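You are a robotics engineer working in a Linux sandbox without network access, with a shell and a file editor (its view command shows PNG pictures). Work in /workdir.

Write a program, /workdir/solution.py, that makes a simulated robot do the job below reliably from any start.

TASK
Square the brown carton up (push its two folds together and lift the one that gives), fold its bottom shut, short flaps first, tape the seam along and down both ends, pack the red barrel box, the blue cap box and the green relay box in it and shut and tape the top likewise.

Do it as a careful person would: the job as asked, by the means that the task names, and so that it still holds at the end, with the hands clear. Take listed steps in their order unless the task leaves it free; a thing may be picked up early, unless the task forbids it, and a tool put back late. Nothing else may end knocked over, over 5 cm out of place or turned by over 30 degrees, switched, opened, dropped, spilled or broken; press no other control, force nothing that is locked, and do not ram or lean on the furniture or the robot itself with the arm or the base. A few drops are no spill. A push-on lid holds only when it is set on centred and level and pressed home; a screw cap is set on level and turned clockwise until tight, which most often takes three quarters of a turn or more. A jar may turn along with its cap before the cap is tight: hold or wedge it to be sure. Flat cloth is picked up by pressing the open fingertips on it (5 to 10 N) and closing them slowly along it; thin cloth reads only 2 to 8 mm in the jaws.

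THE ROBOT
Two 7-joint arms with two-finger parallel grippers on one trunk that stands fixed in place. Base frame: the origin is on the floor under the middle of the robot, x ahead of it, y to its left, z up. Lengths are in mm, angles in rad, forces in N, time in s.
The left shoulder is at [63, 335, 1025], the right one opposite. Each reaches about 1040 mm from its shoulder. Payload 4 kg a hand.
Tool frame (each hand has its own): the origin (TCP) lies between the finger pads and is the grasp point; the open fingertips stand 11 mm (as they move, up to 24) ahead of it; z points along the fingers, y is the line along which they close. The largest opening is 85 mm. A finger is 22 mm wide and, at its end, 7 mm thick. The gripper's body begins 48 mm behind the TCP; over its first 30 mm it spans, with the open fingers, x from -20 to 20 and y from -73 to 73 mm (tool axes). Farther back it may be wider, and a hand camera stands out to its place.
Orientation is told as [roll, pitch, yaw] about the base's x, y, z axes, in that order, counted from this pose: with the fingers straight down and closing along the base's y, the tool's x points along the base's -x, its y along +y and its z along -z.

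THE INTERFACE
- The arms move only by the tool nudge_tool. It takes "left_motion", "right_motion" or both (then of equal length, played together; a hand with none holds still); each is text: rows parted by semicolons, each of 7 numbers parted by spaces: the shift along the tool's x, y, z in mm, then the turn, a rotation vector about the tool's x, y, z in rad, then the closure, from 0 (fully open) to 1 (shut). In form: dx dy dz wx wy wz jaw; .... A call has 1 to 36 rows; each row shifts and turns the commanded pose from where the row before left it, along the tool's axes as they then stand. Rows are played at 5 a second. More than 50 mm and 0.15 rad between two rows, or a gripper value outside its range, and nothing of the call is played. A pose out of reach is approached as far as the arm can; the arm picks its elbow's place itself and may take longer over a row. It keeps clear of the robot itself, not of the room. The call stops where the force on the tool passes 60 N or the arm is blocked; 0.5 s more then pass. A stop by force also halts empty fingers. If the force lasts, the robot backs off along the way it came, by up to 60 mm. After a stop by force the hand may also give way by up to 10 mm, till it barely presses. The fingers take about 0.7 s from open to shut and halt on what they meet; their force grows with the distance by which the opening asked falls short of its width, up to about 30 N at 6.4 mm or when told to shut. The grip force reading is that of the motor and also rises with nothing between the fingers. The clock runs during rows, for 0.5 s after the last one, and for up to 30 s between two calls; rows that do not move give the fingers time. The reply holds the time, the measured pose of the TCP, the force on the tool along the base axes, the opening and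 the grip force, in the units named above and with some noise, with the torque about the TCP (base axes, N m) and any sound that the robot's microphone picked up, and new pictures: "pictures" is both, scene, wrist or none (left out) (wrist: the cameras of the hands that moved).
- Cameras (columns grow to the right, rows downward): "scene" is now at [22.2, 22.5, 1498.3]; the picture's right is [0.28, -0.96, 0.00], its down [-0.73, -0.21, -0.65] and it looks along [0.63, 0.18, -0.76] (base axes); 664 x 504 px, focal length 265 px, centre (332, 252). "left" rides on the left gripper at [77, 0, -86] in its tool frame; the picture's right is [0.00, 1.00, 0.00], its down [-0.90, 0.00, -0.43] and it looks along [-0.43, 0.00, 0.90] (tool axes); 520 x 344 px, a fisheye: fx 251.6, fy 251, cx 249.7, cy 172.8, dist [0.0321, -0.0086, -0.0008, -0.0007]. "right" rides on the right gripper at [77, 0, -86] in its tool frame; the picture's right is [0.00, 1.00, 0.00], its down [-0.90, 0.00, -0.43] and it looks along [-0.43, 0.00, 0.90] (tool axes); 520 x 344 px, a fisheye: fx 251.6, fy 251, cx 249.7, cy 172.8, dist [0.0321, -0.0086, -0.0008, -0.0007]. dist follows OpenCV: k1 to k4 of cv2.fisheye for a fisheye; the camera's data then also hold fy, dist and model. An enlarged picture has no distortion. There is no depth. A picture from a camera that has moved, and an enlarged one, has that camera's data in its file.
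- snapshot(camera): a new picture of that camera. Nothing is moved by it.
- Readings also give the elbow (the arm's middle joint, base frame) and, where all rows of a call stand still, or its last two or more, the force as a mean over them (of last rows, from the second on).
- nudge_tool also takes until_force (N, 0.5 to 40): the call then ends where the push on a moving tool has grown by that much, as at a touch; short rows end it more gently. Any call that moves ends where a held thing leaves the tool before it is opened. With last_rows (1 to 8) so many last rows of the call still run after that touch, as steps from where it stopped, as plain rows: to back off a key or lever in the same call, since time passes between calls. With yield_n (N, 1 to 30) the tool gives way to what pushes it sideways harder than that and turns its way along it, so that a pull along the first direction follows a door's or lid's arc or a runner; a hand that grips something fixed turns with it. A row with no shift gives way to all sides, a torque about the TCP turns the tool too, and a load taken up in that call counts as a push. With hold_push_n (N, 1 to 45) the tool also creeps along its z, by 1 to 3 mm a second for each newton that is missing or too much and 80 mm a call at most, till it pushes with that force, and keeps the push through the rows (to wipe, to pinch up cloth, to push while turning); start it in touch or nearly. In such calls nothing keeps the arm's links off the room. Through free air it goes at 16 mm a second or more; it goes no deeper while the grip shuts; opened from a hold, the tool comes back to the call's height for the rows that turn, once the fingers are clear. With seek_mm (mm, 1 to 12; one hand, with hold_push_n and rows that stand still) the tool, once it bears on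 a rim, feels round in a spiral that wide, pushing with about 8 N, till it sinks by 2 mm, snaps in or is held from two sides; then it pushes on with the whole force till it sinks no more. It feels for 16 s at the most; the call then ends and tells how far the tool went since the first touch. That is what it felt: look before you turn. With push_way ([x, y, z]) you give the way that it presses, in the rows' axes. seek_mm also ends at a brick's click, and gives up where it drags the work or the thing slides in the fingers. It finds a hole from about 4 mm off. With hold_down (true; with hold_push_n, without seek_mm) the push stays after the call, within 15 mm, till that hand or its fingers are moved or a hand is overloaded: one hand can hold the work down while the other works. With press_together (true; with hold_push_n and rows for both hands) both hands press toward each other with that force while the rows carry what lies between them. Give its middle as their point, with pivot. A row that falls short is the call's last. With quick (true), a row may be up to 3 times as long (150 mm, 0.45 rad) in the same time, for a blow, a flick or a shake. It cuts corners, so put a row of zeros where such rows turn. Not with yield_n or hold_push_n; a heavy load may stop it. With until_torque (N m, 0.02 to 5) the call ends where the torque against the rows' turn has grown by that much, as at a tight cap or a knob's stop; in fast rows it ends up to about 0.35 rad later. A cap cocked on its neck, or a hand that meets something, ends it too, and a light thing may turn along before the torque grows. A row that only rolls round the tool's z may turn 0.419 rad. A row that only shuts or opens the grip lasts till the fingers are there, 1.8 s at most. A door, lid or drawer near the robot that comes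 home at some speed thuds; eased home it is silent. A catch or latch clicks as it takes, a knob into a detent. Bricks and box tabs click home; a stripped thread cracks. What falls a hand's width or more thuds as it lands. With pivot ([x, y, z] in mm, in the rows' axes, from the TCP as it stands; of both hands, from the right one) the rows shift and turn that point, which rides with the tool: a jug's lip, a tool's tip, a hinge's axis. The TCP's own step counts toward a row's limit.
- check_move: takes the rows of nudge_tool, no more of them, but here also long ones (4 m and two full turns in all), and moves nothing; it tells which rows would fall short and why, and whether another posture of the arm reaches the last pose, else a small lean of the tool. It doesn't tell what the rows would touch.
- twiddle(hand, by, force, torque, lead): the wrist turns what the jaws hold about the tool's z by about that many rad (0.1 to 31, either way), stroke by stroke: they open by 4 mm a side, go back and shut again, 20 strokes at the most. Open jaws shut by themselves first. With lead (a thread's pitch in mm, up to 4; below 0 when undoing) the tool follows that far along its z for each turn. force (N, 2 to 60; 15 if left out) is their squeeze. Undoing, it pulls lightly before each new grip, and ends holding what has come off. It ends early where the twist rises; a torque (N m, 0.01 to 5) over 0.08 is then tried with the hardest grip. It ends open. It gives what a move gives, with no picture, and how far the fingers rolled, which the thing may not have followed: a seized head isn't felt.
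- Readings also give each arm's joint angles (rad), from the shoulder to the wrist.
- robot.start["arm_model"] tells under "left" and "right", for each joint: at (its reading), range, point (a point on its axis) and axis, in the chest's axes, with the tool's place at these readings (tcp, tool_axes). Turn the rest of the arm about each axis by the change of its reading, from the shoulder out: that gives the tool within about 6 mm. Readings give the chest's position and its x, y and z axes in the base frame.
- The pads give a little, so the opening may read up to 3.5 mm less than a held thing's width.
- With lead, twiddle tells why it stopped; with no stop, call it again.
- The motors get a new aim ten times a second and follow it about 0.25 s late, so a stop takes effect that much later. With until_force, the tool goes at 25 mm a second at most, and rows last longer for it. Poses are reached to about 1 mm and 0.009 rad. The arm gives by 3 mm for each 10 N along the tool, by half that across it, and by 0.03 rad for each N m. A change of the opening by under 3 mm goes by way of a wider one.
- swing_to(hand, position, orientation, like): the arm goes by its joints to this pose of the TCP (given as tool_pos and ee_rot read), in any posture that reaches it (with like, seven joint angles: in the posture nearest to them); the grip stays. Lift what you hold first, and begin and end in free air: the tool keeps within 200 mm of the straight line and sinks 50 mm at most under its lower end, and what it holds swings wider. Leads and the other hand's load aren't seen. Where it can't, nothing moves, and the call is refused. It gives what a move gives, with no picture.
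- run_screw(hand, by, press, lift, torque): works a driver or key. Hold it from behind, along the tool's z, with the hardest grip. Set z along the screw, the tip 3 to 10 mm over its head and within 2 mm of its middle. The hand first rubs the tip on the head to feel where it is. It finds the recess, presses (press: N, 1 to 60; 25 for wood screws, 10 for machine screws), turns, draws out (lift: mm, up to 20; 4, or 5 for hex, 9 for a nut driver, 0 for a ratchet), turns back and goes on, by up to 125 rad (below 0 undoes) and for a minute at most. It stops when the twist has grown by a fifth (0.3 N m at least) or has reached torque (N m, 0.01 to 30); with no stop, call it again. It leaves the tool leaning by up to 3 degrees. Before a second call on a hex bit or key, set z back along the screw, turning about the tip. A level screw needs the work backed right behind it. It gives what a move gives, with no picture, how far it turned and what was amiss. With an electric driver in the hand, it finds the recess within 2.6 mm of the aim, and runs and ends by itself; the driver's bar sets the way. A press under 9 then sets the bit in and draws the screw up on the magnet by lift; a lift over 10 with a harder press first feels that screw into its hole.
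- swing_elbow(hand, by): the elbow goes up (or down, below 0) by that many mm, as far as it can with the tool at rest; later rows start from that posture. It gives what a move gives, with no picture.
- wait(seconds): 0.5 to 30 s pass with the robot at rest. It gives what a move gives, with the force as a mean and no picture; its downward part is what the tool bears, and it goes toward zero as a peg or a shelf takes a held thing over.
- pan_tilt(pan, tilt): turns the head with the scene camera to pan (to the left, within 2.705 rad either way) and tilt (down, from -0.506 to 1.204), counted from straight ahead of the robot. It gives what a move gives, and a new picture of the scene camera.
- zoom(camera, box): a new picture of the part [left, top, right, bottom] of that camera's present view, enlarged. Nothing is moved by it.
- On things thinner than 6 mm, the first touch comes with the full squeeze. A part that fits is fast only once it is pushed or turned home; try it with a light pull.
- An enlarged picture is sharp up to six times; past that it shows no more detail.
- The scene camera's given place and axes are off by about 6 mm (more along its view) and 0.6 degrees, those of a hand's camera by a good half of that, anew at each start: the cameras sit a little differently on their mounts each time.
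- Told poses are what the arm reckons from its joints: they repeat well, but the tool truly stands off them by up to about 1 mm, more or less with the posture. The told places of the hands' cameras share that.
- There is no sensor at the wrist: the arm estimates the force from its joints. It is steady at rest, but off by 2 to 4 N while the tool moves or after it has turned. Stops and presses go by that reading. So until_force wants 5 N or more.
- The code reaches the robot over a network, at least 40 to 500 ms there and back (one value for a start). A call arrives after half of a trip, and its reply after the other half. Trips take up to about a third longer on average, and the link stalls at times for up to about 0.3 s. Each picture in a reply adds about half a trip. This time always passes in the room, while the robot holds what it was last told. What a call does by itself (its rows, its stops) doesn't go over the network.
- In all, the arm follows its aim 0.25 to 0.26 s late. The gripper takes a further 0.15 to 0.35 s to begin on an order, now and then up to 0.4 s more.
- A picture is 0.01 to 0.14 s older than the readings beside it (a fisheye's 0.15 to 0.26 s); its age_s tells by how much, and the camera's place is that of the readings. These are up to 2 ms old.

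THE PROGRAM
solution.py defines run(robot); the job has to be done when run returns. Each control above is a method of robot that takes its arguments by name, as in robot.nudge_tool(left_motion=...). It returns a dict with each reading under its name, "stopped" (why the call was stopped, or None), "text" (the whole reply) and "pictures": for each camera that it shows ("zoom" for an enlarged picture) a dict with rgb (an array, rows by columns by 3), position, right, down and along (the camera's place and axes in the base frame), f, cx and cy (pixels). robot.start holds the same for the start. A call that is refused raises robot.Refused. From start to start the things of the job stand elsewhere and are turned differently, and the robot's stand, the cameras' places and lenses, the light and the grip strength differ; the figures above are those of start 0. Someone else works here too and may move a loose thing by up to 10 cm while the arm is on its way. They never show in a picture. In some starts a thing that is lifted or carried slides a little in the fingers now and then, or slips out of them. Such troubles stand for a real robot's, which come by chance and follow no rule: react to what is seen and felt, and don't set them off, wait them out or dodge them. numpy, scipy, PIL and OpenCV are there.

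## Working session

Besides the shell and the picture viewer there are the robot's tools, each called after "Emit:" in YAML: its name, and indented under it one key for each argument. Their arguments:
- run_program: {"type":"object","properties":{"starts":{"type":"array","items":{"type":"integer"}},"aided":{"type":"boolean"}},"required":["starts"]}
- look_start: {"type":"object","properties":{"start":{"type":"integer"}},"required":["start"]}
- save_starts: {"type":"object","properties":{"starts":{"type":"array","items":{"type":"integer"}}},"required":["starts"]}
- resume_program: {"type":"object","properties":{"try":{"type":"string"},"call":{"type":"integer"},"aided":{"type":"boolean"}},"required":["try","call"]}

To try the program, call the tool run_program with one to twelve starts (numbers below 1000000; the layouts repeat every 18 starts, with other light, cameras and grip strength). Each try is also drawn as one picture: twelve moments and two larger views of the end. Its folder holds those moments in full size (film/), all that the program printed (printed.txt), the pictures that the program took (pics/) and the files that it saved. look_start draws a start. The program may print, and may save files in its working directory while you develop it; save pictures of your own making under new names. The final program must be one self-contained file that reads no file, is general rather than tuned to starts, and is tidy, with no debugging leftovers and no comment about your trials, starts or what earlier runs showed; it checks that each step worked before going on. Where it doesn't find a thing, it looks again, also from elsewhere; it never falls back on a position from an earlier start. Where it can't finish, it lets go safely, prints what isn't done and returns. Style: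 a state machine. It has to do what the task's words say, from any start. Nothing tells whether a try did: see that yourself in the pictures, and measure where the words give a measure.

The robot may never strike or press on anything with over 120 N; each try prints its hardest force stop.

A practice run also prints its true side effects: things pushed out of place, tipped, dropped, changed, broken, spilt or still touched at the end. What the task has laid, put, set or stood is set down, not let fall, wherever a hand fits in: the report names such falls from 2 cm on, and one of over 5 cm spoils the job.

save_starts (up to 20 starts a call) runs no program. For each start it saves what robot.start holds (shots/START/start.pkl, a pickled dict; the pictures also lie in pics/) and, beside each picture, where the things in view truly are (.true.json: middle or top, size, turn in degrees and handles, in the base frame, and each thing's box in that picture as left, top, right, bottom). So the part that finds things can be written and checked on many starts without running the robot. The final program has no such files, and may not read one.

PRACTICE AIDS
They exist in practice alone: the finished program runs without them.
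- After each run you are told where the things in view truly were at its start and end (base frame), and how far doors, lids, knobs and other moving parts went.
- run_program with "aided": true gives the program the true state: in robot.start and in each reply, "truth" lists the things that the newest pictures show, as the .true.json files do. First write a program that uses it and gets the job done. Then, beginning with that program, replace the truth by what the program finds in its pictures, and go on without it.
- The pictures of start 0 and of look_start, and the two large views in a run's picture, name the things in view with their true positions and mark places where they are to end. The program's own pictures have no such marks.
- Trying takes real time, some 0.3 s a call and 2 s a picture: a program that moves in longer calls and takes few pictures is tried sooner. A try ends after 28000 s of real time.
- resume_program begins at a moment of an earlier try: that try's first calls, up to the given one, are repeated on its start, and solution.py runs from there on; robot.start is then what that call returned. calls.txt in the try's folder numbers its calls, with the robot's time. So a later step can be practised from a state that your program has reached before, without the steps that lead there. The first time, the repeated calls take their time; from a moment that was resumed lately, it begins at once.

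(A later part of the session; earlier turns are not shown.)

```bash
cd /workdir && cat src/e_job.py
```

```text
def squeeze_pose(hand, centre, frame, half, roll, slant=48):
    """Both fingertips on the wall that lies half from the centre, on the hand's side."""
    inward, back = -SIDE[hand] * LEFT, turn(LEFT, roll) @ UP
    R = frame @ axes(inward * cosd(slant) - back * sind(slant), -back)
    return tips_at(centre - frame @ inward * half, R, .18, edge=-1)


def on_flap(carton, kind, hand, angle, gap=0):
    """Shut fingertips on the outside of the upper flap on the hand's side."""
    if kind == 'short':
        hinge, lean, radius = vec(HALF_LENGTH, 0, SHORT_HINGE), .06, 48
    else:
        hinge = vec(0, HALF_WIDTH, LONG_HINGE)
        lean, radius = np.interp(angle, (0, 60), (.2, .58)), np.interp(angle, (45, 90), (57, 45))
    inward = -unit(hinge * (1, 1, 0))
    R = axes(inward * lean - UP, -inward)
    along, normal = UP * cosd(angle) + inward * sind(angle), UP * sind(angle) - inward * cosd(angle)
    tip = hinge + radius * along + (SKIN + 11 * abs(normal @ R[:, 0]) + gap) * normal
    mirror = turn(UP, 0 if hand == 'left' else 180)
    return tips_at(carton.point(*mirror @ tip), carton.frame() @ mirror @ R, SHUT)


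def gun_pose(roller, frame):
    """The hand that holds the gun so turned, with its roller at this place."""
    return Pose(roller + frame @ (GUN_GRIP - GUN_ROLLER), frame @ GUN_HAND, SHUT)


def gun_raising(gun, end):
    """The hand's way from the lying gun to the fraction end of upright.

    Held level, the gun would turn in the fingers, so its roller rests on the table at first.
    """
    first, last = gun.point(GUN_ROLLER), vec(min(gun.place[0], 540), -265, 0)
    path = []
    for t in np.arange(0, end + .01, .05):
        frame = blend(gun.frame(), turn(UP, -15) @ GUN_UPRIGHT, t)
        roller, level = first + (last - first) * t, min(frame[2, 2], 1)
        roller[2] = TABLE - 1 + 27 * level + ROLLER_RADIUS * np.sqrt(1 - level ** 2)
        path.append(gun_pose(roller + UP * (150 * max(0, t - LIFT_OFF) + 3 * (t == 0)), frame))
    return path


class Job:
    """The state machine: each state does one step, checks it and returns the next state."""

    MOST_VISITS = 10  # to a state, between two finished steps
    MOST_SETBACKS = 5  # in a row

    def __init__(self, robot):
        self.rig = Rig(robot)
        self.eyes = Eyes(self.rig)
        self.to_do = ['square the carton', 'fold the bottom shut', 'tape the bottom',
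                      *(f'pack the {colour} box' for colour in BOXES), 'fold the top shut', 'tape the top']
        self.visits = collections.Counter()
        self.interrupted = None  # the state that met the last trouble
        self.carton = self.before_tumble = self.gun = self.gun_home = None
        self.turning_spot = self.taping_spot = self.packing_spot = None
        self.loose, self.packed = [], []
        self.harder = 0  # how much deeper the roller is to press on the far end
        self.hub = None  # how the gun looked in the hand when it was taken

    def run(self, state):
        setbacks = 0
        while state and setbacks < self.MOST_SETBACKS and self.visits[state] < self.MOST_VISITS:
            working = state != self.recover
            self.visits[state] += working
            try:
                state = state()
                setbacks *= not working
            except Trouble as trouble:
                print(f'{state.__name__}: {trouble}')
                if working:
                    self.interrupted = state
                state, setbacks = self.recover, setbacks + 1
        if state:
            self.give_up()

    def done(self, step):
        if step in self.to_do:
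            self.to_do.remove(step)
            self.visits.clear()
            self.eyes.lenience = 0

    def upper_side(self):
        return 'top' if self.packed else 'bottom'

    def recover(self):
        """Free the hands after a trouble, and choose the state to go on from."""
        self.back_off()
        if self.rig.held['right']:
            return self.lay_gun_down
        if self.rig.held['left']:
            return self.pack_box
        return {self.square: self.check_stance, self.turn_over: self.check_stance,
                self.tape: self.fetch_gun, self.lay_gun_down: self.fetch_gun, self.free_gun: self.fetch_gun,
                self.tip_gun: self.fetch_gun, self.flip_gun: self.fetch_gun,
                self.drag_box: self.take_box, self.pack_box: self.take_box,
                self.look_inside: self.take_box}.get(self.interrupted, self.interrupted)

    def give_up(self):
        """Put down what the hands hold, take them clear, and tell what is not done."""
        steps = [self.back_off, self.rig.held['right'] and self.lay_gun_down,
                 self.rig.held['left'] and self.put_box_back, self.set_down, self.park]
        for step in filter(None, steps):
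            try:
                step()
            except Trouble as trouble:
                print(f'{step.__name__}: {trouble}')
        if self.gun and distance(self.gun, self.gun_home) > 30:
            self.to_do.append('put the tape gun back')
        print('Not done:', ', '.join(self.to_do))

    # Moves that several states share.

    def back_off(self):
        """Open the empty hands a little, and draw them away from what they may bear on."""
        rig = self.rig
        low = {h: rig.measured(h, min(rig.aim[h].jaw, .5)) for h in HANDS
               if not rig.held[h] and rig.aim[h].p[2] < TABLE + 260}
        paths = {h: [pose, rig.within_reach(h, pose.moved(-30 * pose.R[:, 2]))] for h, pose in low.items()}
        with contextlib.suppress(OutOfReach):
            rig.move(paths, step=6)

    def park(self):
        """Take the hands up and out of the camera's view."""
        rig = self.rig
        for hand in HANDS:
            aim = rig.aim[hand]
            home = Pose(vec(430, 350 * SIDE[hand], TABLE + 350), axes(-UP, AHEAD), SHUT if rig.held[hand] else .5)
            if aim.p[2] < TABLE + 220:
                with contextlib.suppress(OutOfReach):
                    rig.go(hand, rig.within_reach(hand, aim.moved(UP * (TABLE + 240 - aim.p[2]))))
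            if np.linalg.norm(aim.p - home.p) > 10:
                rig.swing(hand, home)

    def look(self, *free):
        """Find the carton anew, with the hands out of the way."""
        self.park()
        self.carton = self.eyes.find(self.carton, free=free)
        return self.carton

    def hover(self, pose_of):
        """Bring both hands over the carton, and see that it is still there."""
        for hand in HANDS:
            self.rig.swing(hand, pose_of(hand).moved(60 * UP))
        self.rig.both(lambda h: [self.rig.within_reach(h, pose_of(h))])
        self.eyes.confirm(self.carton)

    def steer(self, pose, *goals):
        """Pinch a flap with each hand, and lead the carton over the table through the goals."""
        rig, first = self.rig, self.carton
        self.hover(lambda h: pose(h, first, 45, .25))
        rig.both(lambda h: [pose(h, first, 0, .25)], guard=15)
        rig.both(lambda h: [pose(h, first, 0, SHUT)])
        if not all(1.5 < rig.width(hand) < 9 for hand in HANDS):
            raise Trouble('a hand has missed its flap')
        for last in goals:
            rig.both(lambda h: [pose(h, first.toward(last, t), 2, SHUT) for t in np.linspace(0, 1, 13)], step=15)
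            first = self.carton = last
            if last is not goals[-1]:
                rig.wait(CREASE_TIME)
        rig.both(lambda h: [pose(h, first, 0, SHUT), pose(h, first, 0, .5)])
        rig.both(lambda h: [rig.within_reach(h, pose(h, first, height, .5)) for height in (45, 90)])

    def carry(self, last, angle=0):
        """Come to the carton from both sides, and set it down elsewhere, tumbled by an angle."""
        first = self.carton
        roll = (510 - first.place[0]) / (9 if angle else 5.5) - angle / 2
        frame, (_, half, height) = turn(UP, first.heading()), first.extent()
        self.hover(lambda h: squeeze_pose(h, first.place + 170 * UP, frame, half + 50, roll + angle / 2, 60))
        self.rig.both(lambda h: [squeeze_pose(h, first.place + height * UP, frame, half + gap, roll)
                                 for gap in (35, 15)])
        self.tumble(last, roll, angle)

    def tumble(self, last, roll, angle):
        """Squeeze the carton between the hands, roll them on by an angle, and set it down."""
        rig, first = self.rig, self.carton
        half = first.extent()[1]

        def pose(hand, t, lift, gap):
            frame = turn(UP, first.heading() * (1 - t) + wrap(last.yaw, 90) * t)
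            height = first.extent() @ np.abs(turn(LEFT, angle * t) @ UP)
            centre = first.place + (last.place - first.place) * t + UP * (height + lift)
            return squeeze_pose(hand, centre, frame, half + gap, roll + angle * t)

        rig.both(lambda h: [pose(h, 0, 0, -6)], step=5)
        if rig.lag('left')[1] - rig.lag('right')[1] < 5:
            raise Trouble('the carton is not between the hands')
        self.before_tumble, self.carton = first, last
        rig.both(lambda h: [pose(h, t, 12 if angle else 3, -6) for t in np.linspace(0, 1, 16)], step=15)
        rig.both(lambda h: [pose(h, 1, -2, -6)], step=3)
        rig.both(lambda h: [pose(h, 1, 0, 25)], step=5)
        over, frame = last.place + 230 * UP, turn(UP, wrap(last.yaw, 90))
        rig.both(lambda h: [squeeze_pose(h, over, frame, half + 50, roll + angle / 2, 60)])

    def pick(self, hand, thing, grasp, widths):
        """Close a hand on a thing that lies on the table, and check that it is between the fingers."""
        rig = self.rig
        rig.swing(hand, grasp.moved(200 * UP), swivel=30 * (hand == 'right'))
        rig.go(hand, rig.within_reach(hand, grasp.moved(55 * UP)), guard=15)
        self.eyes.confirm(thing)
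        rig.go(hand, grasp, guard=15)
        rig.go(hand, grasp.gripping(SHUT))
        if not widths[0] < rig.width(hand) < widths[1]:
            rig.go(hand, grasp)
            raise Trouble(f'the {thing.name} is not well between the fingers')
        rig.held[hand] = rig.width(hand)

    def put(self, hand, *path, jaw):
        """Slide what a hand holds along a path close over the table, and let it go."""
        try:
            self.rig.go(hand, *(pose.gripping(SHUT) for pose in path), step=12)
        finally:
            self.rig.let_go(hand, jaw)

    def set_down(self):
        """Lower what the hands hold until it touches, and let it go."""
        for hand in filter(self.rig.held.get, HANDS):
            aim = self.rig.aim[hand]
            with contextlib.suppress(OutOfReach):
                self.rig.go(hand, aim.moved(UP * (TABLE + 25 - aim.p[2])), touch=8)
            self.rig.let_go(hand, .2)

    # Squaring the carton.

    def survey(self):
        """Find the things, calibrate the camera and choose where to work."""
        rig, eyes = self.rig, self.eyes
        self.park()
        flat = self.carton = eyes.search(Carton('lying', TABLE * UP, 90, shear=88))
        sightings = []
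        for across, height in ((-50, 60), (55, 60), (-45, 260)):
            for hand in HANDS:
                behind = flat.place + flat.frame() @ vec(120 * SIDE[hand] - 75, across, 0)
                ray = eyes.picture['position'] - behind
                rig.swing(hand, tips_at(behind + ray * height / ray[2], axes(-UP, -ray), SHUT))
            sightings += filter(None, map(eyes.sight_tips, HANDS))
        eyes.calibrate(sightings)
        self.before_tumble = self.look()
        self.gun = self.gun_home = eyes.search(Gun(TABLE * UP, 0))
        eyes.note_drawings()
        self.loose = [eyes.search(Box(colour, TABLE * UP, 0)) for colour in BOXES]
        front, right = eyes.table_edge() + 125, self.gun.place[1]
        self.turning_spot = vec(max(front, 508), right + 378, TABLE)
        self.taping_spot = vec(front, max(right + 285, -85), TABLE)
        self.packing_spot = vec(max(front, 450), max(right + 285, -115), TABLE)
        return self.lay_out

    def lay_out(self):
        """Press the lying carton flat, and slide it to where both hands have room at its folds."""
        rig, flat = self.rig, self.look('shear')
        goal = Carton('lying', self.turning_spot, 90, shear=88)
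        if distance(flat, goal) < 10 and abs(flat.yaw - goal.yaw) < 3:
            return self.square

        def pose(hand, t, shear=90):
            carton, (hinge, radius) = flat.toward(goal, t), (FOLD, 35) if hand == 'left' else (-75, SHORT_WALL)
            tip = vec(hinge - radius * sind(shear), 0, radius * cosd(shear) + 4 - SIDE[hand])
            return tips_at(carton.place + carton.frame() @ tip, carton.frame() @ axes(-UP, SIDE[hand] * AHEAD), .35)

        self.hover(lambda h: pose(h, 0, flat.shear).moved(46 * UP))
        rig.both(lambda h: [pose(h, 0, shear) for shear in np.linspace(flat.shear, 90, 3)], step=6)
        rig.both(lambda h: [pose(h, t) for t in np.linspace(0, 1, 6)], step=12)
        self.carton = goal
        return self.lay_out

    def square(self):
        """Push the folds together, lift the one that gives, and stand the tube bottom up."""
        rig, flat = self.rig, self.look('shear')
        place, frame = flat.place, turn(UP, flat.heading())
        opened, roll = 90 - flat.shear if flat.shear < 80 else 2, (510 - place[0]) / 9 - 45
        if np.linalg.norm(place - self.turning_spot) > 25:
            return self.lay_out

        def at_fold(hand, angle, push=0):
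            if hand == 'right':
                tip = vec(-12, push - FOLD - SHORT_WALL * cosd(angle) - 2 * SKIN * sind(angle),
                          SHORT_WALL * sind(angle) - 4.2 - np.clip(angle - 40, min(opened - 2, 12), 22))
                return tips_at(place + frame @ tip, frame @ turn(AHEAD, -4) @ axes(-UP, -LEFT), .35, edge=-1)
            lean = np.interp(angle, (60, 75, 88), (5, 15, 28))
            tip = vec(0, FOLD + 2 * SKIN * sind(angle) - push, 1 + 22 * sind(lean))
            return tips_at(place + frame @ tip, frame @ turn(AHEAD, -lean) @ axes(-UP, LEFT), .35, edge=-1)

        def at_wall(hand, height, gap, *slope):
            return squeeze_pose(hand, place + (HALF_WIDTH + height) * UP, frame, HALF_LENGTH + SKIN + gap, *slope)

        def at_left_wall(angle, gap=1):
            return at_wall('left', -48, 0, roll).moved(frame @ turn(AHEAD, 90 - angle) @ vec(0, gap, 48))

        self.hover(lambda h: at_fold(h, opened, -10).moved(50 * UP))
        rig.both(lambda h: [at_fold(h, opened, -10)], guard=15)
        if opened == 2:
            rig.both(lambda h: [at_fold(h, 2, 28).moved(-1.5 * UP)], step=5)
        arc = ((5, 28), (9, 28), (14, 20), (20, 10), (30, 5), (45, 2), (60, 0), (75, 0), (88, 0))
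        rig.both(lambda h: [at_fold(h, *point) for point in arc if point[0] > opened], step=8)
        shapes = [flat._replace(shear=shear) for shear in (0, 45, 65, 88)]
        if min(shapes, key=self.eyes.view_of(shapes).misfit).shear:
            rig.both(lambda h: [at_fold(h, angle, -5) for angle, _ in arc[::-1]], step=8)
            raise Trouble('the carton has not opened')
< truncated lines 302-432 >
...e that the gun lies in its place, and slide it back if it has been moved or dropped."""
        carton = self.look('shear', 'long')
        if self.gun_is_home():
            return {0: self.inspect_tape, 180: self.flip_gun}.get(self.gun.roll, self.tip_gun)
        gun, home = self.gun, self.gun_home
        if (gun.roll, gun.pitch) in GUN_RESTS and 0 < np.linalg.norm(carton.beyond(gun.point(GUN_NECK))) < 80:
            return self.free_gun
        angle = np.clip(wrap(home.yaw - gun.yaw), -100, 100)
        facing = AHEAD if abs(wrap(gun.yaw + angle / 2)) < 80 else -AHEAD
        turning = [gun.on_each_side()[0]._replace(place=home.place, yaw=gun.yaw + a) for a in np.linspace(0, angle, 7)]

        def pose(held, lift=2):
            x, y, z = held.point(GUN_NECK)
            return Pose(vec(x, y, max(z, TABLE + 34) + lift), turn(UP, held.yaw) @ axes(-UP, facing), .4)

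        self.pick('right', gun, pose(gun, 0), GUN_WIDTHS + vec(0, 20 * abs(sind(gun.roll))))
        self.put('right', *map(pose, (gun, gun._replace(place=home.place), *turning)), jaw=.4)
        self.gun = turning[-1]
        return self.fetch_gun

    def push_gun(self, beside, shift):
        self.rig.swing('right', beside.moved(-170 * beside.R[:, 2]))
        self.rig.go('right', beside, guard=15)
        self.rig.go('right', beside.moved(shift), guard=15)

    def free_gun(self):
        """Draw the handle of a gun that lies beside the carton away from it, to make room for the hand."""
        neck = self.gun.point(GUN_NECK)
        gap = self.carton.beyond(neck)
        away = unit(gap)
        self.push_gun(tips_at(neck - 25 * away, axes(-UP - .36 * away, away), SHUT, edge=1), 125 * away - gap)
        return self.fetch_gun

    def tip_gun(self):
        """Ease a gun that stands on its edge over, so that it lies hub up."""
        hub = self.gun.frame() @ UP
        self.push_gun(tips_at(self.gun.point(GUN_ROLL) + 55 * hub + 35 * UP, axes(-UP, AHEAD), SHUT), -90 * hub)
        self.gun = self.gun._replace(place=self.gun.place - 75 * hub, roll=0)
        return self.fetch_gun

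    def flip_gun(self):
        """Lift an upside-down gun by the end of its handle, turn it round and lay it hub up.

        The handle swivels between the fingers.
        """
        gun, length = self.gun, (GUN_ROLLER - GUN_HEEL)[0]

        def pose(foot, yaw, pitch):
            lean = np.interp(pitch, (0, 55, 125, 180), (0, -42, 42, 0))
            R = turn(UP, yaw) @ turn(LEFT, lean) @ axes(-UP, AHEAD)
            height = (GUN_HALF_WIDTH * abs(cosd(pitch)) + (length + ROLLER_RADIUS) * sind(pitch)
                      + np.interp(pitch, (45, 70, 110, 135), (0, 45, 45, 0)))
            heel = foot + turn(UP, yaw) @ vec(-length * cosd(pitch), 0, height)
            return Pose(heel - np.interp(pitch, (0, 180), (9, 21)) * R[:, 2], R, .4)

        first, yaw = vec(*gun.point(GUN_HEEL + length * AHEAD)[:2], TABLE), wrap(gun.yaw)
        foot = vec(660, gun.place[1] + 25, TABLE)
        self.pick('right', gun, pose(first, yaw, -2.3), GUN_WIDTHS)
        self.put('right', pose(first, yaw, 2), *(pose(foot, yaw, a) for a in np.linspace(2, 90, 12)),
                 *(pose(foot, a, 90) for a in np.linspace(yaw, -155, 3)),
                 *(pose(foot, -155, a) for a in np.linspace(90, 180, 10)), jaw=.4)
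        return self.fetch_gun

    def take_gun(self):
        """Grip the gun's handle, and raise it with its roller down."""
        self.look('shear', 'long')
        if not self.stands_to_tape():
            self.carry(self.taping_pose())
            return self.take_gun
        if not self.gun_is_home() or self.gun.roll:
            return self.fetch_gun
        path = gun_raising(self.gun, 1)
        self.pick('right', self.gun, path[0].gripping(.4), GUN_WIDTHS)
        self.hub = self.eyes.hub()
        self.rig.go('right', *path, step=12)
        return self.tape

    def check_gun(self):
        if np.sum(self.eyes.hub() != self.hub) > .25 * np.sum(self.hub):
            raise Trouble('the tape gun has slid in the fingers')

    def tape(self):
        """Roll tape up the far end, along the seam and down the near end, and cut it there."""
        rig, carton, frame = self.rig, self.carton, self.carton.frame()
        wall = HALF_LENGTH + SKIN + ROLLER_RADIUS

        def at(x, z, lean, y=0):
            return gun_pose(carton.top(x, y, z), frame @ turn(LEFT, lean) @ GUN_UPRIGHT)

        def roll(*points, step=5):
            rig.go('right', *(at(*point) for point in points), step=step, guard=38)

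        # The left hand holds the flaps down and the carton still, first ahead of the gun, then behind it.
        both_flaps = tips_at(carton.top(-85, 0, -10), frame @ axes(vec(.35, 0, -1), AHEAD), .3, edge=-1)
        far_half = tips_at(carton.top(75, 20, -10), axes(vec(-.12, -.5, -.85), frame @ AHEAD), SHUT)
        self.check_gun()
        self.eyes.confirm(carton)
        rig.swing('left', both_flaps.moved(140 * UP))
        rig.go('left', both_flaps.moved(70 * UP))
        rig.go('left', both_flaps, step=8)
        for point in ((50, 50, 0, -170), (wall, 45, 10), (wall + 12, 10, 20), (wall + 4, -37, 40)):
            rig.go('right', at(*point), step=15)
            self.check_gun()
        roll((wall - 9 - self.harder, -40, 42), (wall - 13 - self.harder, 2, 45), step=4)
        roll((wall + 2, 0, 40), (wall + 2, 12, 15), (118, 18, 0), (103, 18, -8))
        self.check_gun()
        roll((103, 6, -8), (10, 6, -8), (10, 11, -8))
        rig.go('left', both_flaps.moved(40 * UP), both_flaps.moved(frame @ vec(0, 90, 50)),
               far_half.moved(frame @ vec(-100, 70, 50)), step=15)
        roll((10, 6, -8), (-60, 6, -8))
        rig.go('left', far_half.moved(frame @ vec(0, 40, 45)), far_half.moved(20 * UP), far_half, step=12)
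        roll((-104, 6, -8), (-106, 17, -8))
        self.check_gun()
        roll((-120, 15, -50), (-wall - 4, 5, -72), (-wall - 4, -6, -72))
        roll((9 - wall, -13, -72), (13 - wall, -41, -72), step=4)
        rig.heard.clear()
        for lean in (-50, -45, -41, -37, -33):
            rig.go('right', at(6 - wall, -38, lean))
            if 'snap' in rig.heard and 'rip' not in rig.heard:
                break
            rig.heard.clear()
        rig.go('right', at(-wall - 15, -38, lean), step=15)
        rig.go('left', far_half.moved(60 * UP), step=15)
        return self.lay_gun_down

    def lay_gun_down(self):
        """Take the gun off the carton and lay it in its place, feeling for the table in case it has slid."""
        rig, carton = self.rig, self.carton
        frame = rig.aim['right'].R @ GUN_HAND.T
        roller = rig.aim['right'].p + frame @ (GUN_ROLLER - GUN_GRIP - 20 * AHEAD)
        beside = carton.frame() @ LEFT * min(0, (carton.place - roller) @ carton.frame() @ LEFT - 150)
        if beside.any():
            clear = gun_pose(roller, blend(frame, GUN_UPRIGHT, .5))
            rig.go('right', clear, clear.moved(beside + 30 * UP), step=15)
        path = gun_raising(self.gun_home, LIFT_OFF)[::-1]
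        rig.go('right', path[0].moved(120 * UP), step=15)
        rig.go('right', path[0], touch=8)
        slid = (rig.aim['right'].p - path[0].p)[2] / sind(90 * LIFT_OFF)
        self.gun = self.gun_home
        self.put('right', *(pose.moved(-slid * pose.R @ GUN_HAND.T @ AHEAD) for pose in path), jaw=.4)
        return self.fetch_gun

    def inspect_tape(self):
        """See that tape covers the seam and runs down both ends; else tape again."""
        carton, end = self.carton, HALF_LENGTH + SKIN
        view, across = self.eyes.view_of([carton]), carton.frame() @ LEFT
        faintest = min(view.contrast(*carton.seam()),
                       view.contrast(carton.top(-end, 0, -15), carton.top(-end, 0, -48), across))
        if faintest > TAPE_CONTRAST:
            behind = Pose(carton.top(end, 0, 45), carton.frame() @ axes(vec(0, .4, -1), AHEAD), .5)
            self.rig.swing('right', behind.moved(50 * UP))
            self.rig.go('right', self.rig.within_reach('right', behind))
            view = self.eyes.from_hand('right')
            faintest = view.contrast(carton.top(end, 0, -15), carton.top(end, 0, -48), across)
            self.park()
            self.harder = min(self.harder + 4 * (faintest <= TAPE_CONTRAST), 8)
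        if faintest <= TAPE_CONTRAST or carton.long < 70:
            print(f'inspect_tape: the {self.upper_side()} is not wholly taped')
            return self.take_gun
        self.carton = carton._replace(short=90, long=90)
        self.done(f'tape the {self.upper_side()}')
        return None if self.packed else self.turn_over

    # Packing.

    def turn_over(self):
        """Give the carton a quarter turn toward standing on its taped bottom."""
        carton = self.before_tumble = self.look()
        if abs(carton.place[0] - self.turning_spot[0]) > 55:
            self.carry(carton._replace(place=self.turning_spot, yaw=0))
        else:
            self.carry(Carton('on end' if carton.stance == 'inverted' else 'upright', self.turning_spot, 0), -90)
        return self.check_stance

    def turn_to_pack(self):
        self.turn_by_flaps(Carton('upright', self.packing_spot, 90))
        return self.take_box

    def in_carton(self, y, z, jaw):
        """The hand with a box so far to the left of the carton's middle and above its floor."""
        frame = turn(UP, self.carton.yaw - 90)
        point = self.carton.place + frame @ vec(0, y, FLOOR + BOX_GRIP + z)
        return Pose(point, frame @ turn(AHEAD, y / 9) @ BOX_HAND, jaw)

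    def take_box(self):
        """Find the next box and pick it up."""
        carton = self.look('shear')
        if np.linalg.norm(carton.place - self.packing_spot) > 30 or abs(carton.yaw - 90) > 10:
            return self.turn_to_pack
        if not self.loose:
            return self.fold_short
        try:
            box = self.eyes.find(*self.loose[0].on_each_side())
        except Trouble:
            return self.look_inside
        self.loose = [box, *(self.eyes.measure([other]) or other for other in self.loose[1:])]
        if self.room_at(box) < 0:
            return self.drag_box
        self.pick('left', box, box.grasp(), BOX_WIDTHS)
        return self.pack_box

    def room_at(self, box):
        """How much room and reach the hand has to spare in picking up a box."""
        grasp = box.grasp()
        fingers = [grasp.p + side * 38 * grasp.R[:, 1] for side in (-1, 1)]
        return min(np.linalg.norm(self.carton.beyond(box.place)) - 90,
                   720 - self.rig.arms['left'].stretch(grasp.moved(20 * UP)),
                   *(np.linalg.norm(other.beyond(finger)) - 15 for other in self.loose[1:] for finger in fingers))

    def drag_box(self):
        """Press the fingertips on the next box, and draw it to the nearest place with room and reach."""
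        rig, box = self.rig, self.loose[0]
        front = min(box.place[0], self.taping_spot[0] - 80)
        goals = [box._replace(place=box.place + turn(UP, angle) @ LEFT * length)
                 for length in range(40, 241, 20) for angle in range(0, 360, 30)]
        goal = max((goal for goal in goals if goal.place[0] >= front), key=lambda goal: min(self.room_at(goal), 20))
        outward = self.carton.beyond(box.place)
        lean = unit(outward) if 0 < np.linalg.norm(outward) < 90 else -AHEAD
        press = tips_at(box.place + (box.size()[2] - 3) * UP, axes(-UP - .47 * lean, AHEAD), SHUT)
        rig.swing('left', press.moved(190 * UP))
        rig.go('left', press.moved(30 * UP), guard=15)
        self.eyes.confirm(box)
        rig.go('left', press, press.moved(goal.place - box.place), step=8)
        self.loose[0] = goal
        return self.take_box

    def look_inside(self):
        """Look in the carton for a box that is not on the table, and take it up again."""
        rig, box = self.rig, self.loose[0]
        rig.swing('left', self.in_carton(0, 200, .3).moved(-30 * AHEAD))
        view, floor = self.eyes.from_hand('left'), self.carton.place + FLOOR * UP
        view.clear = view.draw(self.carton.solids(view.eye)[:1])
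        if np.sum(view.mask(box.colour)) < 200 * view.scale(floor) ** 2:
            print(f'look_inside: the {box.name} is not to be seen')
            return self.take_box
        box = view.fit_near(floor + 20 * UP, 140, box._replace(place=floor).on_each_side())
        graspable = view.misfit(box) < 2 * Eyes.WORST_FIT and abs(wrap(box.yaw, 180)) < 35
        if graspable and self.visits[self.look_inside] < 3:
            y = (box.place - floor) @ self.carton.frame() @ AHEAD
            self.pick('left', box, self.in_carton(y, 0, .25), BOX_WIDTHS)
            return self.pack_box
        return self.count_packed()

    def pack_box(self):
        """Set the box down in the carton: the first on the right, the next on the left, the last between."""
        rig, y = self.rig, (-44, 44, 0)[len(self.packed)]
        over = self.in_carton(0, 185, SHUT)
        raised = rig.aim['left'].moved(UP * (over.p - rig.aim['left'].p)[2])
        rig.go('left', rig.within_reach('left', raised), over.moved(260 * LEFT), step=20)
        self.carton = self.eyes.find(self.carton)
        rig.go('left', self.in_carton(0, 185, SHUT), step=20)
        rig.go('left', self.in_carton(.8 * y, 120, SHUT), guard=12)
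        rig.go('left', self.in_carton(y, 60, SHUT), guard=12)
        rig.go('left', self.in_carton(y, -1, SHUT), touch=12)
        if (rig.aim['left'].p - self.in_carton(y, 0, SHUT).p)[2] > 22 and self.visits[self.pack_box] < 3:
            print('pack_box: another box is in the way')
            self.put_box_back()
            return self.make_room
        self.put('left', rig.aim['left'].moved(UP), jaw=.33)
        rig.go('left', rig.aim['left'].moved(36 * UP), self.in_carton(0, 70, .33), self.in_carton(0, 200, .33), step=15)
        return self.count_packed()

    def count_packed(self):
        self.packed.append(self.loose.pop(0))
        self.done(f'pack the {self.packed[-1].name}')
        return self.make_room if len(self.packed) == 2 else self.take_box

    def make_room(self):
        """Part the boxes with opening fingers, which does not push the carton away."""
        rig = self.rig
        self.look()
        rig.swing('left', self.in_carton(0, 200, .95))
        rig.go('left', self.in_carton(0, 70, .95), step=15)
        if not rig.go('left', self.in_carton(0, 4, .95), touch=20):
            rig.go('left', *(self.in_carton(0, reach_of_tips(jaw) - 20, jaw) for jaw in np.linspace(.8, 0, 9)))
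            rig.go('left', self.in_carton(0, 0, .33))
        rig.go('left', self.in_carton(0, 200, .33), step=20)
        return self.take_box

    def put_box_back(self):
        rig, grasp = self.rig, self.loose[0].grasp()
        self.park()
        rig.swing('left', grasp.gripping(SHUT).moved(80 * UP))
        rig.go('left', grasp.gripping(SHUT), touch=8)
        self.put('left', rig.aim['left'], jaw=grasp.jaw)
```

```bash
cd /workdir && sed -n 300,435p src/e_job.py
```

```text
            rig.both(lambda h: [at_fold(h, angle, -5) for angle, _ in arc[::-1]], step=8)
            raise Trouble('the carton has not opened')
        self.carton = flat._replace(shear=40)
        rig.wait(CREASE_TIME)
        # Half open, the tube stands by itself while the left hand moves up its wall.
        rig.both(lambda h: [at_fold(h, angle) for angle in (75, 60, 46)], step=8)
        rig.go('left', at_fold('left', 46, -8).moved(15 * UP), at_fold('left', 46, -8).moved(170 * UP))
        rig.swing('left', at_left_wall(46, 30).moved(130 * UP))
        rig.go('left', at_left_wall(46, 30), at_left_wall(46), step=12)
        angles = (53, 60, 68, 75, 82, 88)
        rig.move({'left': [at_left_wall(a) for a in angles], 'right': [at_fold('right', a) for a in angles]}, step=8)
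        down_the_wall = (35, 1, roll + 57, 70), (10, 1, roll + 45), (0, 0, roll)
        rig.go('right', *(at_wall('right', *spot) for spot in down_the_wall), step=10)
        self.tumble(Carton('inverted', self.turning_spot, 90, shear=25), roll, 90)
        return self.check_stance

    def check_stance(self):
        """See on which side the carton has come to rest, and go on from there."""
        self.park()
        guesses = [self.carton, self.before_tumble]
        if any(guess.stance == 'on end' for guess in guesses):
            guesses = [self.eyes.by_tape(*guesses)]
        self.carton = self.before_tumble = self.eyes.find(*guesses, free=('shear',))
        return {'lying': self.square, 'on end': self.turn_over, 'upright': self.turn_to_pack,
                'inverted': self.turn_over if self.carton.long > 45 else self.true_up}[self.carton.stance]

    def true_up(self):
        """Pinch both short flaps and shear the tube past square, so that it stays square."""
        seen, goal = self.look('shear'), Carton('inverted', self.turning_spot, 90)
        if abs(seen.shear) < 3 + self.visits[self.true_up] and abs(seen.yaw - goal.yaw) < 10:
            self.done('square the carton')
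            return self.fold_short

        def pose(hand, carton, height, jaw):
            across, lean = -carton.frame() @ carton.across(), 25 if hand == 'left' else 0
            point = carton.point(SIDE[hand] * HALF_LENGTH, 0, SHORT_HINGE + 62 + height)
            return Pose(point, axes(across * sind(lean) - UP * cosd(lean), across), jaw)

        past = goal._replace(yaw=70, shear=-46) if seen.shear > 0 else goal._replace(shear=-2 * seen.shear)
        self.steer(pose, past, goal)
        return self.true_up

    # Folding the flaps.

    def fold_short(self):
        """Fold the short flaps well past shut, so that they spring back to about level."""
        rig, carton = self.rig, self.look('shear')
        end = 130 if self.packed else 153
        self.hover(lambda h: on_flap(carton, 'short', h, 0, 20).moved(50 * UP))
        rig.both(lambda h: [on_flap(carton, 'short', h, 0, 20)], guard=15)
        rig.both(lambda h: [on_flap(carton, 'short', h, a) for a in np.linspace(0, end, 14)], touch=25)
        self.release_flaps('short', end)
        # Lying flaps catch more light than the inside of the carton between them.
        spots = np.array([[self.carton.point(x + dx, y, SHORT_HINGE + 4) for dx in (-12, 0, 12) for y in (-35, -25)]
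                          for x in (-75, 0, 75)])
        left, inside, right = np.median(self.eyes.view_of([self.carton]).colours_at(spots)[..., 0], axis=1)
        if not self.carton.short or min(left, right) < 1.4 * inside:
            raise Trouble('the short flaps are not folded')
        return self.turn_to_tape

    def release_flaps(self, kind, angle):
        """Let two folded flaps take a set, and let them go."""
        rig, carton = self.rig, self.carton
        rig.wait(CREASE_TIME)
        rig.both(lambda h: [on_flap(carton, kind, h, a) for a in np.linspace(.8 * angle, angle / 2, 5)])
        rig.both(lambda h: [rig.aim[h].moved(80 * UP)])
        self.park()
        self.carton = self.eyes.find(carton._replace(**{kind: SET * angle}), carton, free=('long',))

    def taping_pose(self):
        """The carton with its seam turned so that the right arm reaches both ends."""
        yaw = ((512 if self.packed else 532) - self.taping_spot[0]) / 6.1
        return self.carton._replace(place=self.taping_spot, yaw=yaw, shear=0)

    def stands_to_tape(self):
        goal = self.taping_pose()
        return distance(self.carton, goal) < 12 and abs(self.carton.yaw - goal.yaw) < 4

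    def turn_by_flaps(self, goal):
        def pose(hand, carton, height, jaw):
            point = carton.point(60 * SIDE[hand] - 15, HALF_WIDTH * SIDE[hand], LONG_HINGE + 62 + height)
            return Pose(point, carton.frame() @ axes(-UP, AHEAD), jaw)

        self.look('shear')
        self.steer(pose, goal)

    def turn_to_tape(self):
        self.turn_by_flaps(self.taping_pose())
        return self.fold_long

    def fold_long(self):
        """Fold the long flaps down on the short ones."""
        rig, carton = self.rig, self.look('shear', 'long')

        def pose(hand, angle, gap=0):
            return on_flap(carton, 'long', hand, angle, gap)

        if distance(carton, self.taping_pose()) > 30 and carton.long < 10:
            return self.turn_to_tape
        self.hover(lambda h: pose(h, 0, 20).moved(50 * UP))
        rig.go('right', pose('right', 0, 20))
        if self.packed:
            # Over the boxes the short flaps take too little set, and would jam the long ones.
            # The left hand holds them down, and the carton still, until one long flap lies on them.
            tip = carton.place + carton.frame() @ vec(0, 31, FLOOR + self.packed[-1].size()[2] - 8)
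            hold = tips_at(tip, carton.frame() @ axes(-UP, LEFT), .75)
            rig.go('left', pose('left', 0, 20).moved(65 * UP), hold.moved(180 * UP), hold.moved(70 * UP))
            rig.go('left', hold, touch=20)
            rig.go('right', *(pose('right', a) for a in np.linspace(0, 60, 9)), step=4, guard=40)
            rig.go('left', hold.moved(180 * UP), pose('left', 0, 20).moved(65 * UP), step=15)
            rig.go('right', *(pose('right', a, (60 - a) / 4) for a in np.linspace(60, 90, 5)), step=12)
        rig.go('left', pose('left', 0, 20))
        hands = HANDS[:1] if self.packed else HANDS
        rig.move({h: [pose(h, a, -a / 18) for a in np.linspace(0, 90, 12)] for h in hands}, step=5, guard=28)
        self.release_flaps('long', 90)
        if self.carton.long < 35:
            raise Trouble('the long flaps are not folded')
        self.done(f'fold the {self.upper_side()} shut')
        return self.take_gun

    # Taping.

    def gun_is_home(self):
        """Find the gun, which may lean on the carton after a fall, and tell whether it is in its place."""
        gun = self.eyes.find(*self.gun.on_each_side(), free=('roll', 'pitch'))
        rests = gun.on_each_side()
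        tilted = abs(wrap(gun.roll - rests[0].roll)) > 25 or abs(gun.pitch - rests[0].pitch) > 10
        gap = min(np.linalg.norm(self.carton.beyond(point)) for point in gun.point(Gun.HULL))
        self.gun = gun if tilted and gap < 40 else self.eyes.find(*rests)
        return distance(self.gun, self.gun_home) < 30 and abs(wrap(self.gun.yaw - self.gun_home.yaw)) < 12

    def fetch_gun(self):
        """See that the gun lies in its place, and slide it back if it has been moved or dropped."""
        carton = self.look('shear', 'long')
        if self.gun_is_home():
            return {0: self.inspect_tape, 180: self.flip_gun}.get(self.gun.roll, self.tip_gun)
```

```bash
cd /workdir && cat src/d_eyes.py
```

```text
def disc(radius):
    return cv2.getStructuringElement(cv2.MORPH_ELLIPSE, (2 * round(radius) + 1,) * 2)


def outlines_of(mask):
    return cv2.findContours(mask, cv2.RETR_EXTERNAL, cv2.CHAIN_APPROX_SIMPLE)[0]


def bent(vectors, function):
    """The vectors with a function applied to their lengths."""
    lengths = np.linalg.norm(vectors, axis=-1, keepdims=True) + 1e-9
    return vectors * function(lengths) / lengths


def on_table(point):
    return 180 < point[0] < 980 and -570 < point[1] < 620


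def light_in(picture):
    """The colour in which a picture shows white things, and whether most of it is overexposed."""
    level = picture['rgb'].min(axis=2)
    return np.median(picture['rgb'][level >= np.percentile(level, 85)], axis=0), np.median(level) > 245


class View:
    """A picture, and what can be told from it."""

    # Middle and half width of the hue, and the least saturation.
    COLOURS = {'brown': (32, 18, .2), 'orange and red': (15, 32, .28),
               'red': (0, 16, .35), 'green': (130, 45, .25), 'blue': (222, 25, .45)}
    PALE_COLOURS = {'brown': (44, 28, .02), 'orange and red': (24, 42, .2),
                    'red': (0, 16, .2), 'green': (140, 45, .15), 'blue': (212, 35, .35)}

    def __init__(self, picture, light, offset):
        white, overexposed = light
        self.rgb = cv2.GaussianBlur(np.float32(picture['rgb'] / white), (0, 0), .8)
        self.colours = self.PALE_COLOURS if overexposed else self.COLOURS
        self.f, self.centre = picture['f'], vec(picture['cx'], picture['cy']) - .5
        self.fisheye = picture.get('model') == 'fisheye'
        self.told = vec(*picture['position']), np.array([picture[k] for k in ('right', 'down', 'along')])
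        self.correct(offset)
        self.clear = np.ones(self.rgb.shape[:2], np.uint8)  # where nothing else is in the way

    def correct(self, offset):
        """Shift and turn the camera from its told place."""
        position, R = self.told
        self.eye, self.R = position + offset[:3] @ R, turn(offset[3:], 1) @ R

    def project(self, points):
        local = (points - self.eye) @ self.R.T
        flat = local[..., :2] / np.maximum(local[..., 2:], 50)
        return self.centre + self.f * (bent(flat, np.arctan) if self.fisheye else flat)

    def lift(self, pixel, z):
        """The point at the height z that a pixel shows."""
        flat = (pixel - self.centre) / self.f
        ray = np.r_[bent(flat, np.tan) if self.fisheye else flat, 1] @ self.R
        return self.eye + ray * (z - self.eye[2]) / min(ray[2], -.05)

    def scale(self, point):
        """Pixels to the millimetre."""
        return self.f / max((point - self.eye) @ self.R[2], 150)

    def colours_at(self, points):
        pixels = np.float32(self.project(points))
        return cv2.remap(self.rgb, pixels[..., 0], pixels[..., 1], cv2.INTER_LINEAR)

    def draw(self, solids):
        canvas = np.zeros_like(self.clear)
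        for solid in solids:
            cv2.fillConvexPoly(canvas, cv2.convexHull(np.int32(self.project(solid) * 16)), 1, shift=4)
        return canvas

    def shape(self, thing):
        """Where the picture should have the thing's colour."""
        shape = self.draw(thing.solids(self.eye))
        if isinstance(thing, Gun) and (self.eye - thing.place) @ thing.frame() @ UP < -GUN_HALF_WIDTH:
            shape &= 1 - self.draw([thing.point(GUN_PLATE)])
        return shape

    def mask(self, colour):
        hue, saturation, value = cv2.split(cv2.cvtColor(self.rgb, cv2.COLOR_RGB2HSV))
        middle, half, least = self.colours[colour]
        return ((np.abs(wrap(hue - middle)) < half) & (saturation > least) & (value > .04)) * self.clear

    def patches(self, colour):
        """Where the largest patches of a colour lie on the table."""
        mask = cv2.morphologyEx(self.mask(colour), cv2.MORPH_CLOSE, disc(3))
        _, _, stats, middles = cv2.connectedComponentsWithStats(mask)
        spots = [self.lift(middles[k], TABLE + 30) for k in 1 + np.argsort(-stats[1:, cv2.CC_STAT_AREA])]
        return list(filter(on_table, spots))[:4]

    def evidence(self, thing):
        """1 where the picture has the thing's colour, -1 where it has not, 0 where it is hidden."""
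        mask = cv2.morphologyEx(self.mask(thing.colour), cv2.MORPH_CLOSE, disc(3 * self.scale(thing.place)))
        if isinstance(thing, Carton):
            cv2.drawContours(mask, outlines_of(mask), -1, 1, cv2.FILLED)
        return (2 * np.float32(mask) - 1) * self.clear

    def misfit(self, thing, unseen=1):
        """The share of a thing's outline that does not fit; unseen if it is all hidden."""
        evidence, scale = self.evidence(thing), self.scale(thing.place)
        inside = self.shape(thing)
        around, core = cv2.dilate(inside, disc(10 * scale)) - inside, cv2.erode(inside, disc(15 * scale))
        if isinstance(thing, Gun):  # its plate may show the colour of the roll
            around &= 1 - self.draw([thing.point(GUN_PLATE)])
        wrong = np.sum(around * (evidence > 0) + (inside - .8 * core) * (evidence < 0))
        doubt = 30 * scale ** 2 + .02 * np.sum(inside * (evidence == 0))
        return (wrong + unseen * doubt) / (np.sum((inside - .8 * core) * self.clear) + doubt)

    def fit(self, guesses, free=()):
        """Vary the place, yaw and free fields of the best guesses till an outline covers its colour."""
        scale = self.scale(guesses[0].place)
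        evidence = cv2.GaussianBlur(self.evidence(guesses[0]), (0, 0), max(1, 1.5 * scale))

        def varied(thing, steps):
            turned = {name: getattr(thing, name) + step for name, step in zip(('yaw', *free), steps[2:])}
            return thing._replace(place=thing.place + vec(*steps[:2], 0), **turned)

        def loss(thing):
            return -np.vdot(evidence, np.float32(self.shape(thing))) / scale ** 2

        def refined(thing):
            for size in (12, -3):
                simplex = size * np.eye(len(free) + 4)[:, 1:]
                thing = varied(thing, minimize(
                    lambda steps: loss(varied(thing, steps)) + np.linalg.norm(steps), simplex[0],
                    method='Nelder-Mead', options={'initial_simplex': simplex, 'xatol': .3, 'fatol': 20}).x)
            return thing

        return min(map(refined, sorted(guesses, key=loss)[:6]), key=loss)

    def fit_near(self, spot, radius, guesses, free=()):
        """Fit the guesses, turned any way, to what has their colour within a radius of a spot."""
        def middle_of(mask):
            moments = cv2.moments(mask)
            return self.lift(vec(moments['m10'], moments['m01']) / max(moments['m00'], 1), spot[2])

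        def centred(thing):
            thing = thing._replace(place=vec(*spot[:2], thing.place[2]))
            return thing._replace(place=thing.place + middle - middle_of(self.shape(thing)))

        ring = spot + radius * np.array([(cosd(a), sind(a), 0) for a in range(0, 360, 30)])
        middle = middle_of(self.mask(guesses[0].colour) & self.draw([ring]))
        turns = range(-75, 91, 15) if isinstance(guesses[0], Carton) else range(-170, 181, 10)
        return self.fit([centred(guess._replace(yaw=guess.yaw + angle)) for guess in guesses for angle in turns], free)

    def contrast(self, first, last, across):
        """How much the faintest part of a stripe between two points differs from its sides."""
        offsets = np.add.outer((-45, 0, 45), (-12, -8, 8, 12)).reshape(-1, 1) * across
        colours = np.log(self.colours_at(np.linspace(first, last, 24)[:, None] + offsets) + .02)
        sides = colours.reshape(12, 2, 3, 4, 3).mean(axis=(1, 3))
        return np.linalg.norm(vec(-.5, 1, -.5) @ sides, axis=1).min()


class Eyes:
    """Finds things on the table, and checks the work."""

    WORST_FIT = .24
    # The fingers, body and camera of a hand, in the tool's axes.
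    HAND = (corners((-15, 15), (-58, 58), (-30, 27)), corners((-26, 26), (-77, 77), (-100, -20)),
            corners((-62, 62), (-47, 47), (-135, -60)), corners((30, 105), (-40, 40), (-135, -72)))

    def __init__(self, rig):
        self.rig = rig
        self.offset = np.zeros(6)  # of the scene camera on its mount
        self.light = {camera: light_in(picture) for camera, picture in rig.reply['pictures'].items()}
        self.camera = self.picture = None  # the camera in use, and its whole picture
        self.known = {}  # the carton and the gun, by colour
        self.drawings = []
        self.lenience = 0  # grows with each search in vain

    def use(self, camera, reply):
        self.camera, self.picture = camera, reply['pictures'][camera]
        self.light[camera] = light_in(self.picture)

    def dazzled(self):
        """Whether the scene camera is too overexposed to tell where things are."""
        return self.light['scene'][1]

    def turn_head(self, pan):
        self.use('scene', self.rig.call('pan_tilt', pan=pan, tilt=.9))

    @contextlib.contextmanager
    def head_turned(self, pan):
        try:
            yield self.turn_head(pan)
        finally:
            if pan:
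                self.turn_head(0)

    @contextlib.contextmanager
    def hand_raised(self, hand):
        """Use the camera of a hand, from high over the table."""
        parked = self.rig.aim[hand]
        self.rig.swing(hand, Pose(vec(430, 200 * SIDE[hand], TABLE + 470), axes(.36 * AHEAD - UP, AHEAD), 0))
        try:
            yield self.use(hand, self.rig.call('snapshot', camera=hand))
        finally:
            self.turn_head(0)
            self.rig.swing(hand, parked)

    def view(self, camera, picture):
        return View(picture, self.light[camera], self.offset * (camera == 'scene'))

    def overview(self):
        return self.view(self.camera, self.picture)

    def enlarged(self, camera, box):
        return self.view(camera, self.rig.call('zoom', camera=camera, box=box)['pictures']['zoom'])

    def zoom(self, points, margin):
        """An enlarged view of these points and so many millimetres around them."""
        whole = self.overview()
        size, pixels = vec(*whole.clear.shape[::-1]), whole.project(points)
        low, high = pixels.min(axis=0), pixels.max(axis=0)
        half = size / 2 * np.clip(max((high - low + 2 * margin * whole.scale(points[0])) / size), 1 / 6, .9)
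        middle = np.clip((low + high) / 2, half, size - half)
        return self.enlarged(self.camera, np.r_[middle - half, middle + half].tolist())

    def from_hand(self, hand):
        return self.enlarged(hand, [20, 5, 480, 339])

    def screened(self, view, colour):
        """The view, less the arms and the known things of other colours."""
        solids = [solid for other in self.known.values() if other.colour != colour
                  for solid in other.solids(view.eye)]
        hidden = cv2.dilate(view.draw(solids + self.drawings), disc(2))
        for hand in set(HANDS) - {self.camera}:
            p, R, joints, _ = self.rig.arms[hand].forward(self.rig.joints(hand))
            hidden |= view.draw([p + part @ R.T for part in self.HAND])
            chain = [joints[1], joints[3], joints[5], p - 150 * R[:, 2]]
            for point in np.vstack(np.linspace(chain[:-1], chain[1:], 12)):
                cv2.circle(hidden, np.int32(view.project(point)).tolist(), round(56 * view.scale(point)), 1, -1)
        view.clear = 1 - hidden
        return view

    def points_of(self, things):
        eye = vec(*self.picture['position'])
        return np.vstack([solid for thing in things for solid in thing.solids(eye)])

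    def view_of(self, things):
        return self.screened(self.zoom(self.points_of(things), 35), things[0].colour)

    def measure(self, guesses, free=()):
        """The thing near the guesses, or None if it is not there."""
        for _ in range(2):
            view = self.view_of(guesses)
            thing = view.fit(guesses, free)
            if distance(thing, guesses[0]) < 20:
                break
            guesses = [thing]
        if view.misfit(thing) > self.WORST_FIT + self.lenience or not on_table(thing.place):
            return None
        if not isinstance(thing, Box):
            self.known[thing.colour] = thing
        return thing

    def examine(self, spot, guesses, free):
        """The thing that lies turned any way near a spot, or None."""
        radius = 1.2 * np.linalg.norm(self.points_of(guesses[:1]) - guesses[0].place, axis=1).max() + 20
        view = self.screened(self.zoom(spot[None], radius), guesses[0].colour)
        thing = view.fit_near(spot, radius, guesses, free)
        return self.measure([thing], free) if view.misfit(thing) < 2 * self.WORST_FIT else None

    def search(self, *guesses, free=()):
        """Look for a thing all over the table: with the head turned several ways, then from each empty hand."""
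        hands = HANDS[::-1] if isinstance(guesses[0], Gun) else HANDS
        lookouts = [self.head_turned(pan) for pan in (0, .45, -.45) if not self.dazzled()]
        lookouts += [self.hand_raised(hand) for hand in hands if not self.rig.held[hand]]
        for lookout in lookouts:
            with lookout:
                for spot in self.screened(self.overview(), guesses[0].colour).patches(guesses[0].colour):
                    if thing := self.examine(spot, guesses, free):
                        return thing
        self.lenience = min(self.lenience + .04, self.WORST_FIT / 2)
        raise Trouble(f'the {guesses[0].name} is not to be seen')

    def find(self, *guesses, free=()):
        """Look for a thing where it should be, and else all over the table."""
        near = None if self.dazzled() else self.measure(guesses, free)
        return near or self.search(*guesses, free=free)

    def confirm(self, thing):
        """Make sure that nobody has moved a thing while the hands came near."""
        if self.dazzled():
            return
        view = self.view_of([thing])
        seen, misfit = view.fit([thing]), view.misfit(thing, unseen=0)
        shifted = distance(seen, thing) > 6 or abs(seen.yaw - thing.yaw) > 6
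        if misfit > 1.5 * self.WORST_FIT or shifted and misfit > view.misfit(seen, unseen=0) + .02:
            raise Trouble(f'the {thing.name} has moved')

    def by_tape(self, turned, unturned):
        """Of two stances of the carton with like outlines, the one that has tape on its seam."""
        view = self.view_of([turned, unturned])
        turned, unturned = view.fit([turned]), view.fit([unturned])
        stayed = view.contrast(*unturned.seam()) > view.contrast(*turned.seam()) + TAPE_CONTRAST
        return unturned if stayed else turned

    def note_drawings(self):
        """Remember the brown drawings on the leaflet, not to take them for the carton."""
        view = self.screened(self.zoom(corners((650, 950), (-400, 300), (TABLE, TABLE + 150)), 0), None)
        mask = cv2.dilate(view.mask('brown'), disc(2))
        patches = [np.array([view.lift(pixel, TABLE + 80) for pixel in cv2.convexHull(outline)[:, 0]])
                   for outline in outlines_of(mask)]
        self.drawings = [patch for patch in patches if patch[:, 0].min() > 600]

    def table_edge(self):
        """How far ahead the table begins: the sharpest step from dark to bright."""
        xs = np.arange(200., 600.)
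        grid = corners(xs, np.arange(-400, 401, 10), (TABLE,)).reshape(len(xs), -1, 3)
        level = np.log(self.overview().colours_at(grid).mean(axis=2) + .05)
        return xs[4 + np.argmax(np.median(level[8:] - level[:-8], axis=1))]

    def sight_tips(self, hand):
        """A view of the shut fingertips against the carton, their place and their pixel."""
        pose = self.rig.measured(hand)
        tip = pose.p + reach_of_tips(SHUT) * pose.R[:, 2]
        view = self.zoom(tip[None], 60)
        pixel, scale = view.project(tip), view.scale(tip)
        fingers = corners((-10.5, 10.5), (-6, 6), (-40, -1)), corners((-7, 7), (-12.5, 12.5), (-60, -5))
        low, high = np.int32(pixel - vec(22, 16) * scale), np.int32(pixel + vec(22, 16) * scale)
        pattern = view.draw([tip + part @ pose.R.T for part in fingers])[low[1]:high[1], low[0]:high[0]]
        warmth = view.rgb[..., 0] - view.rgb[..., 2]
        grey = np.uint8(warmth < .25 * np.percentile(warmth, 80))
        error, _, found, _ = cv2.minMaxLoc(cv2.matchTemplate(grey, pattern, cv2.TM_SQDIFF))
        if error < .14 * pattern.size and np.linalg.norm(found - low) < 45 * scale:
            return view, tip, pixel + found - low
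        return None

    def calibrate(self, sightings):
        """Find how the scene camera sits on its mount from where it shows the fingertips."""
        if len(sightings) < 4 and not self.dazzled():
            raise Trouble('the fingertips are not to be seen')

        def residuals(offset):
            errors = [offset / (6, 6, 9, .6, .6, .6)]
            for view, tip, pixel in sightings:
                view.correct(offset)
                errors.append((view.project(tip) - pixel) / view.scale(tip) / .7)
            return np.concatenate(errors)

        self.offset = least_squares(residuals, self.offset, loss='soft_l1', f_scale=2).x

    def hub(self):
        """Where the right hand's camera shows the red hub of the gun that it holds."""
        mask = cv2.morphologyEx(self.from_hand('right').mask('red'), cv2.MORPH_OPEN, disc(4))
        largest = [cv2.convexHull(outline) for outline in sorted(outlines_of(mask), key=cv2.contourArea)[-1:]]
        return cv2.drawContours(np.zeros_like(mask), largest, -1, 1, cv2.FILLED)
```

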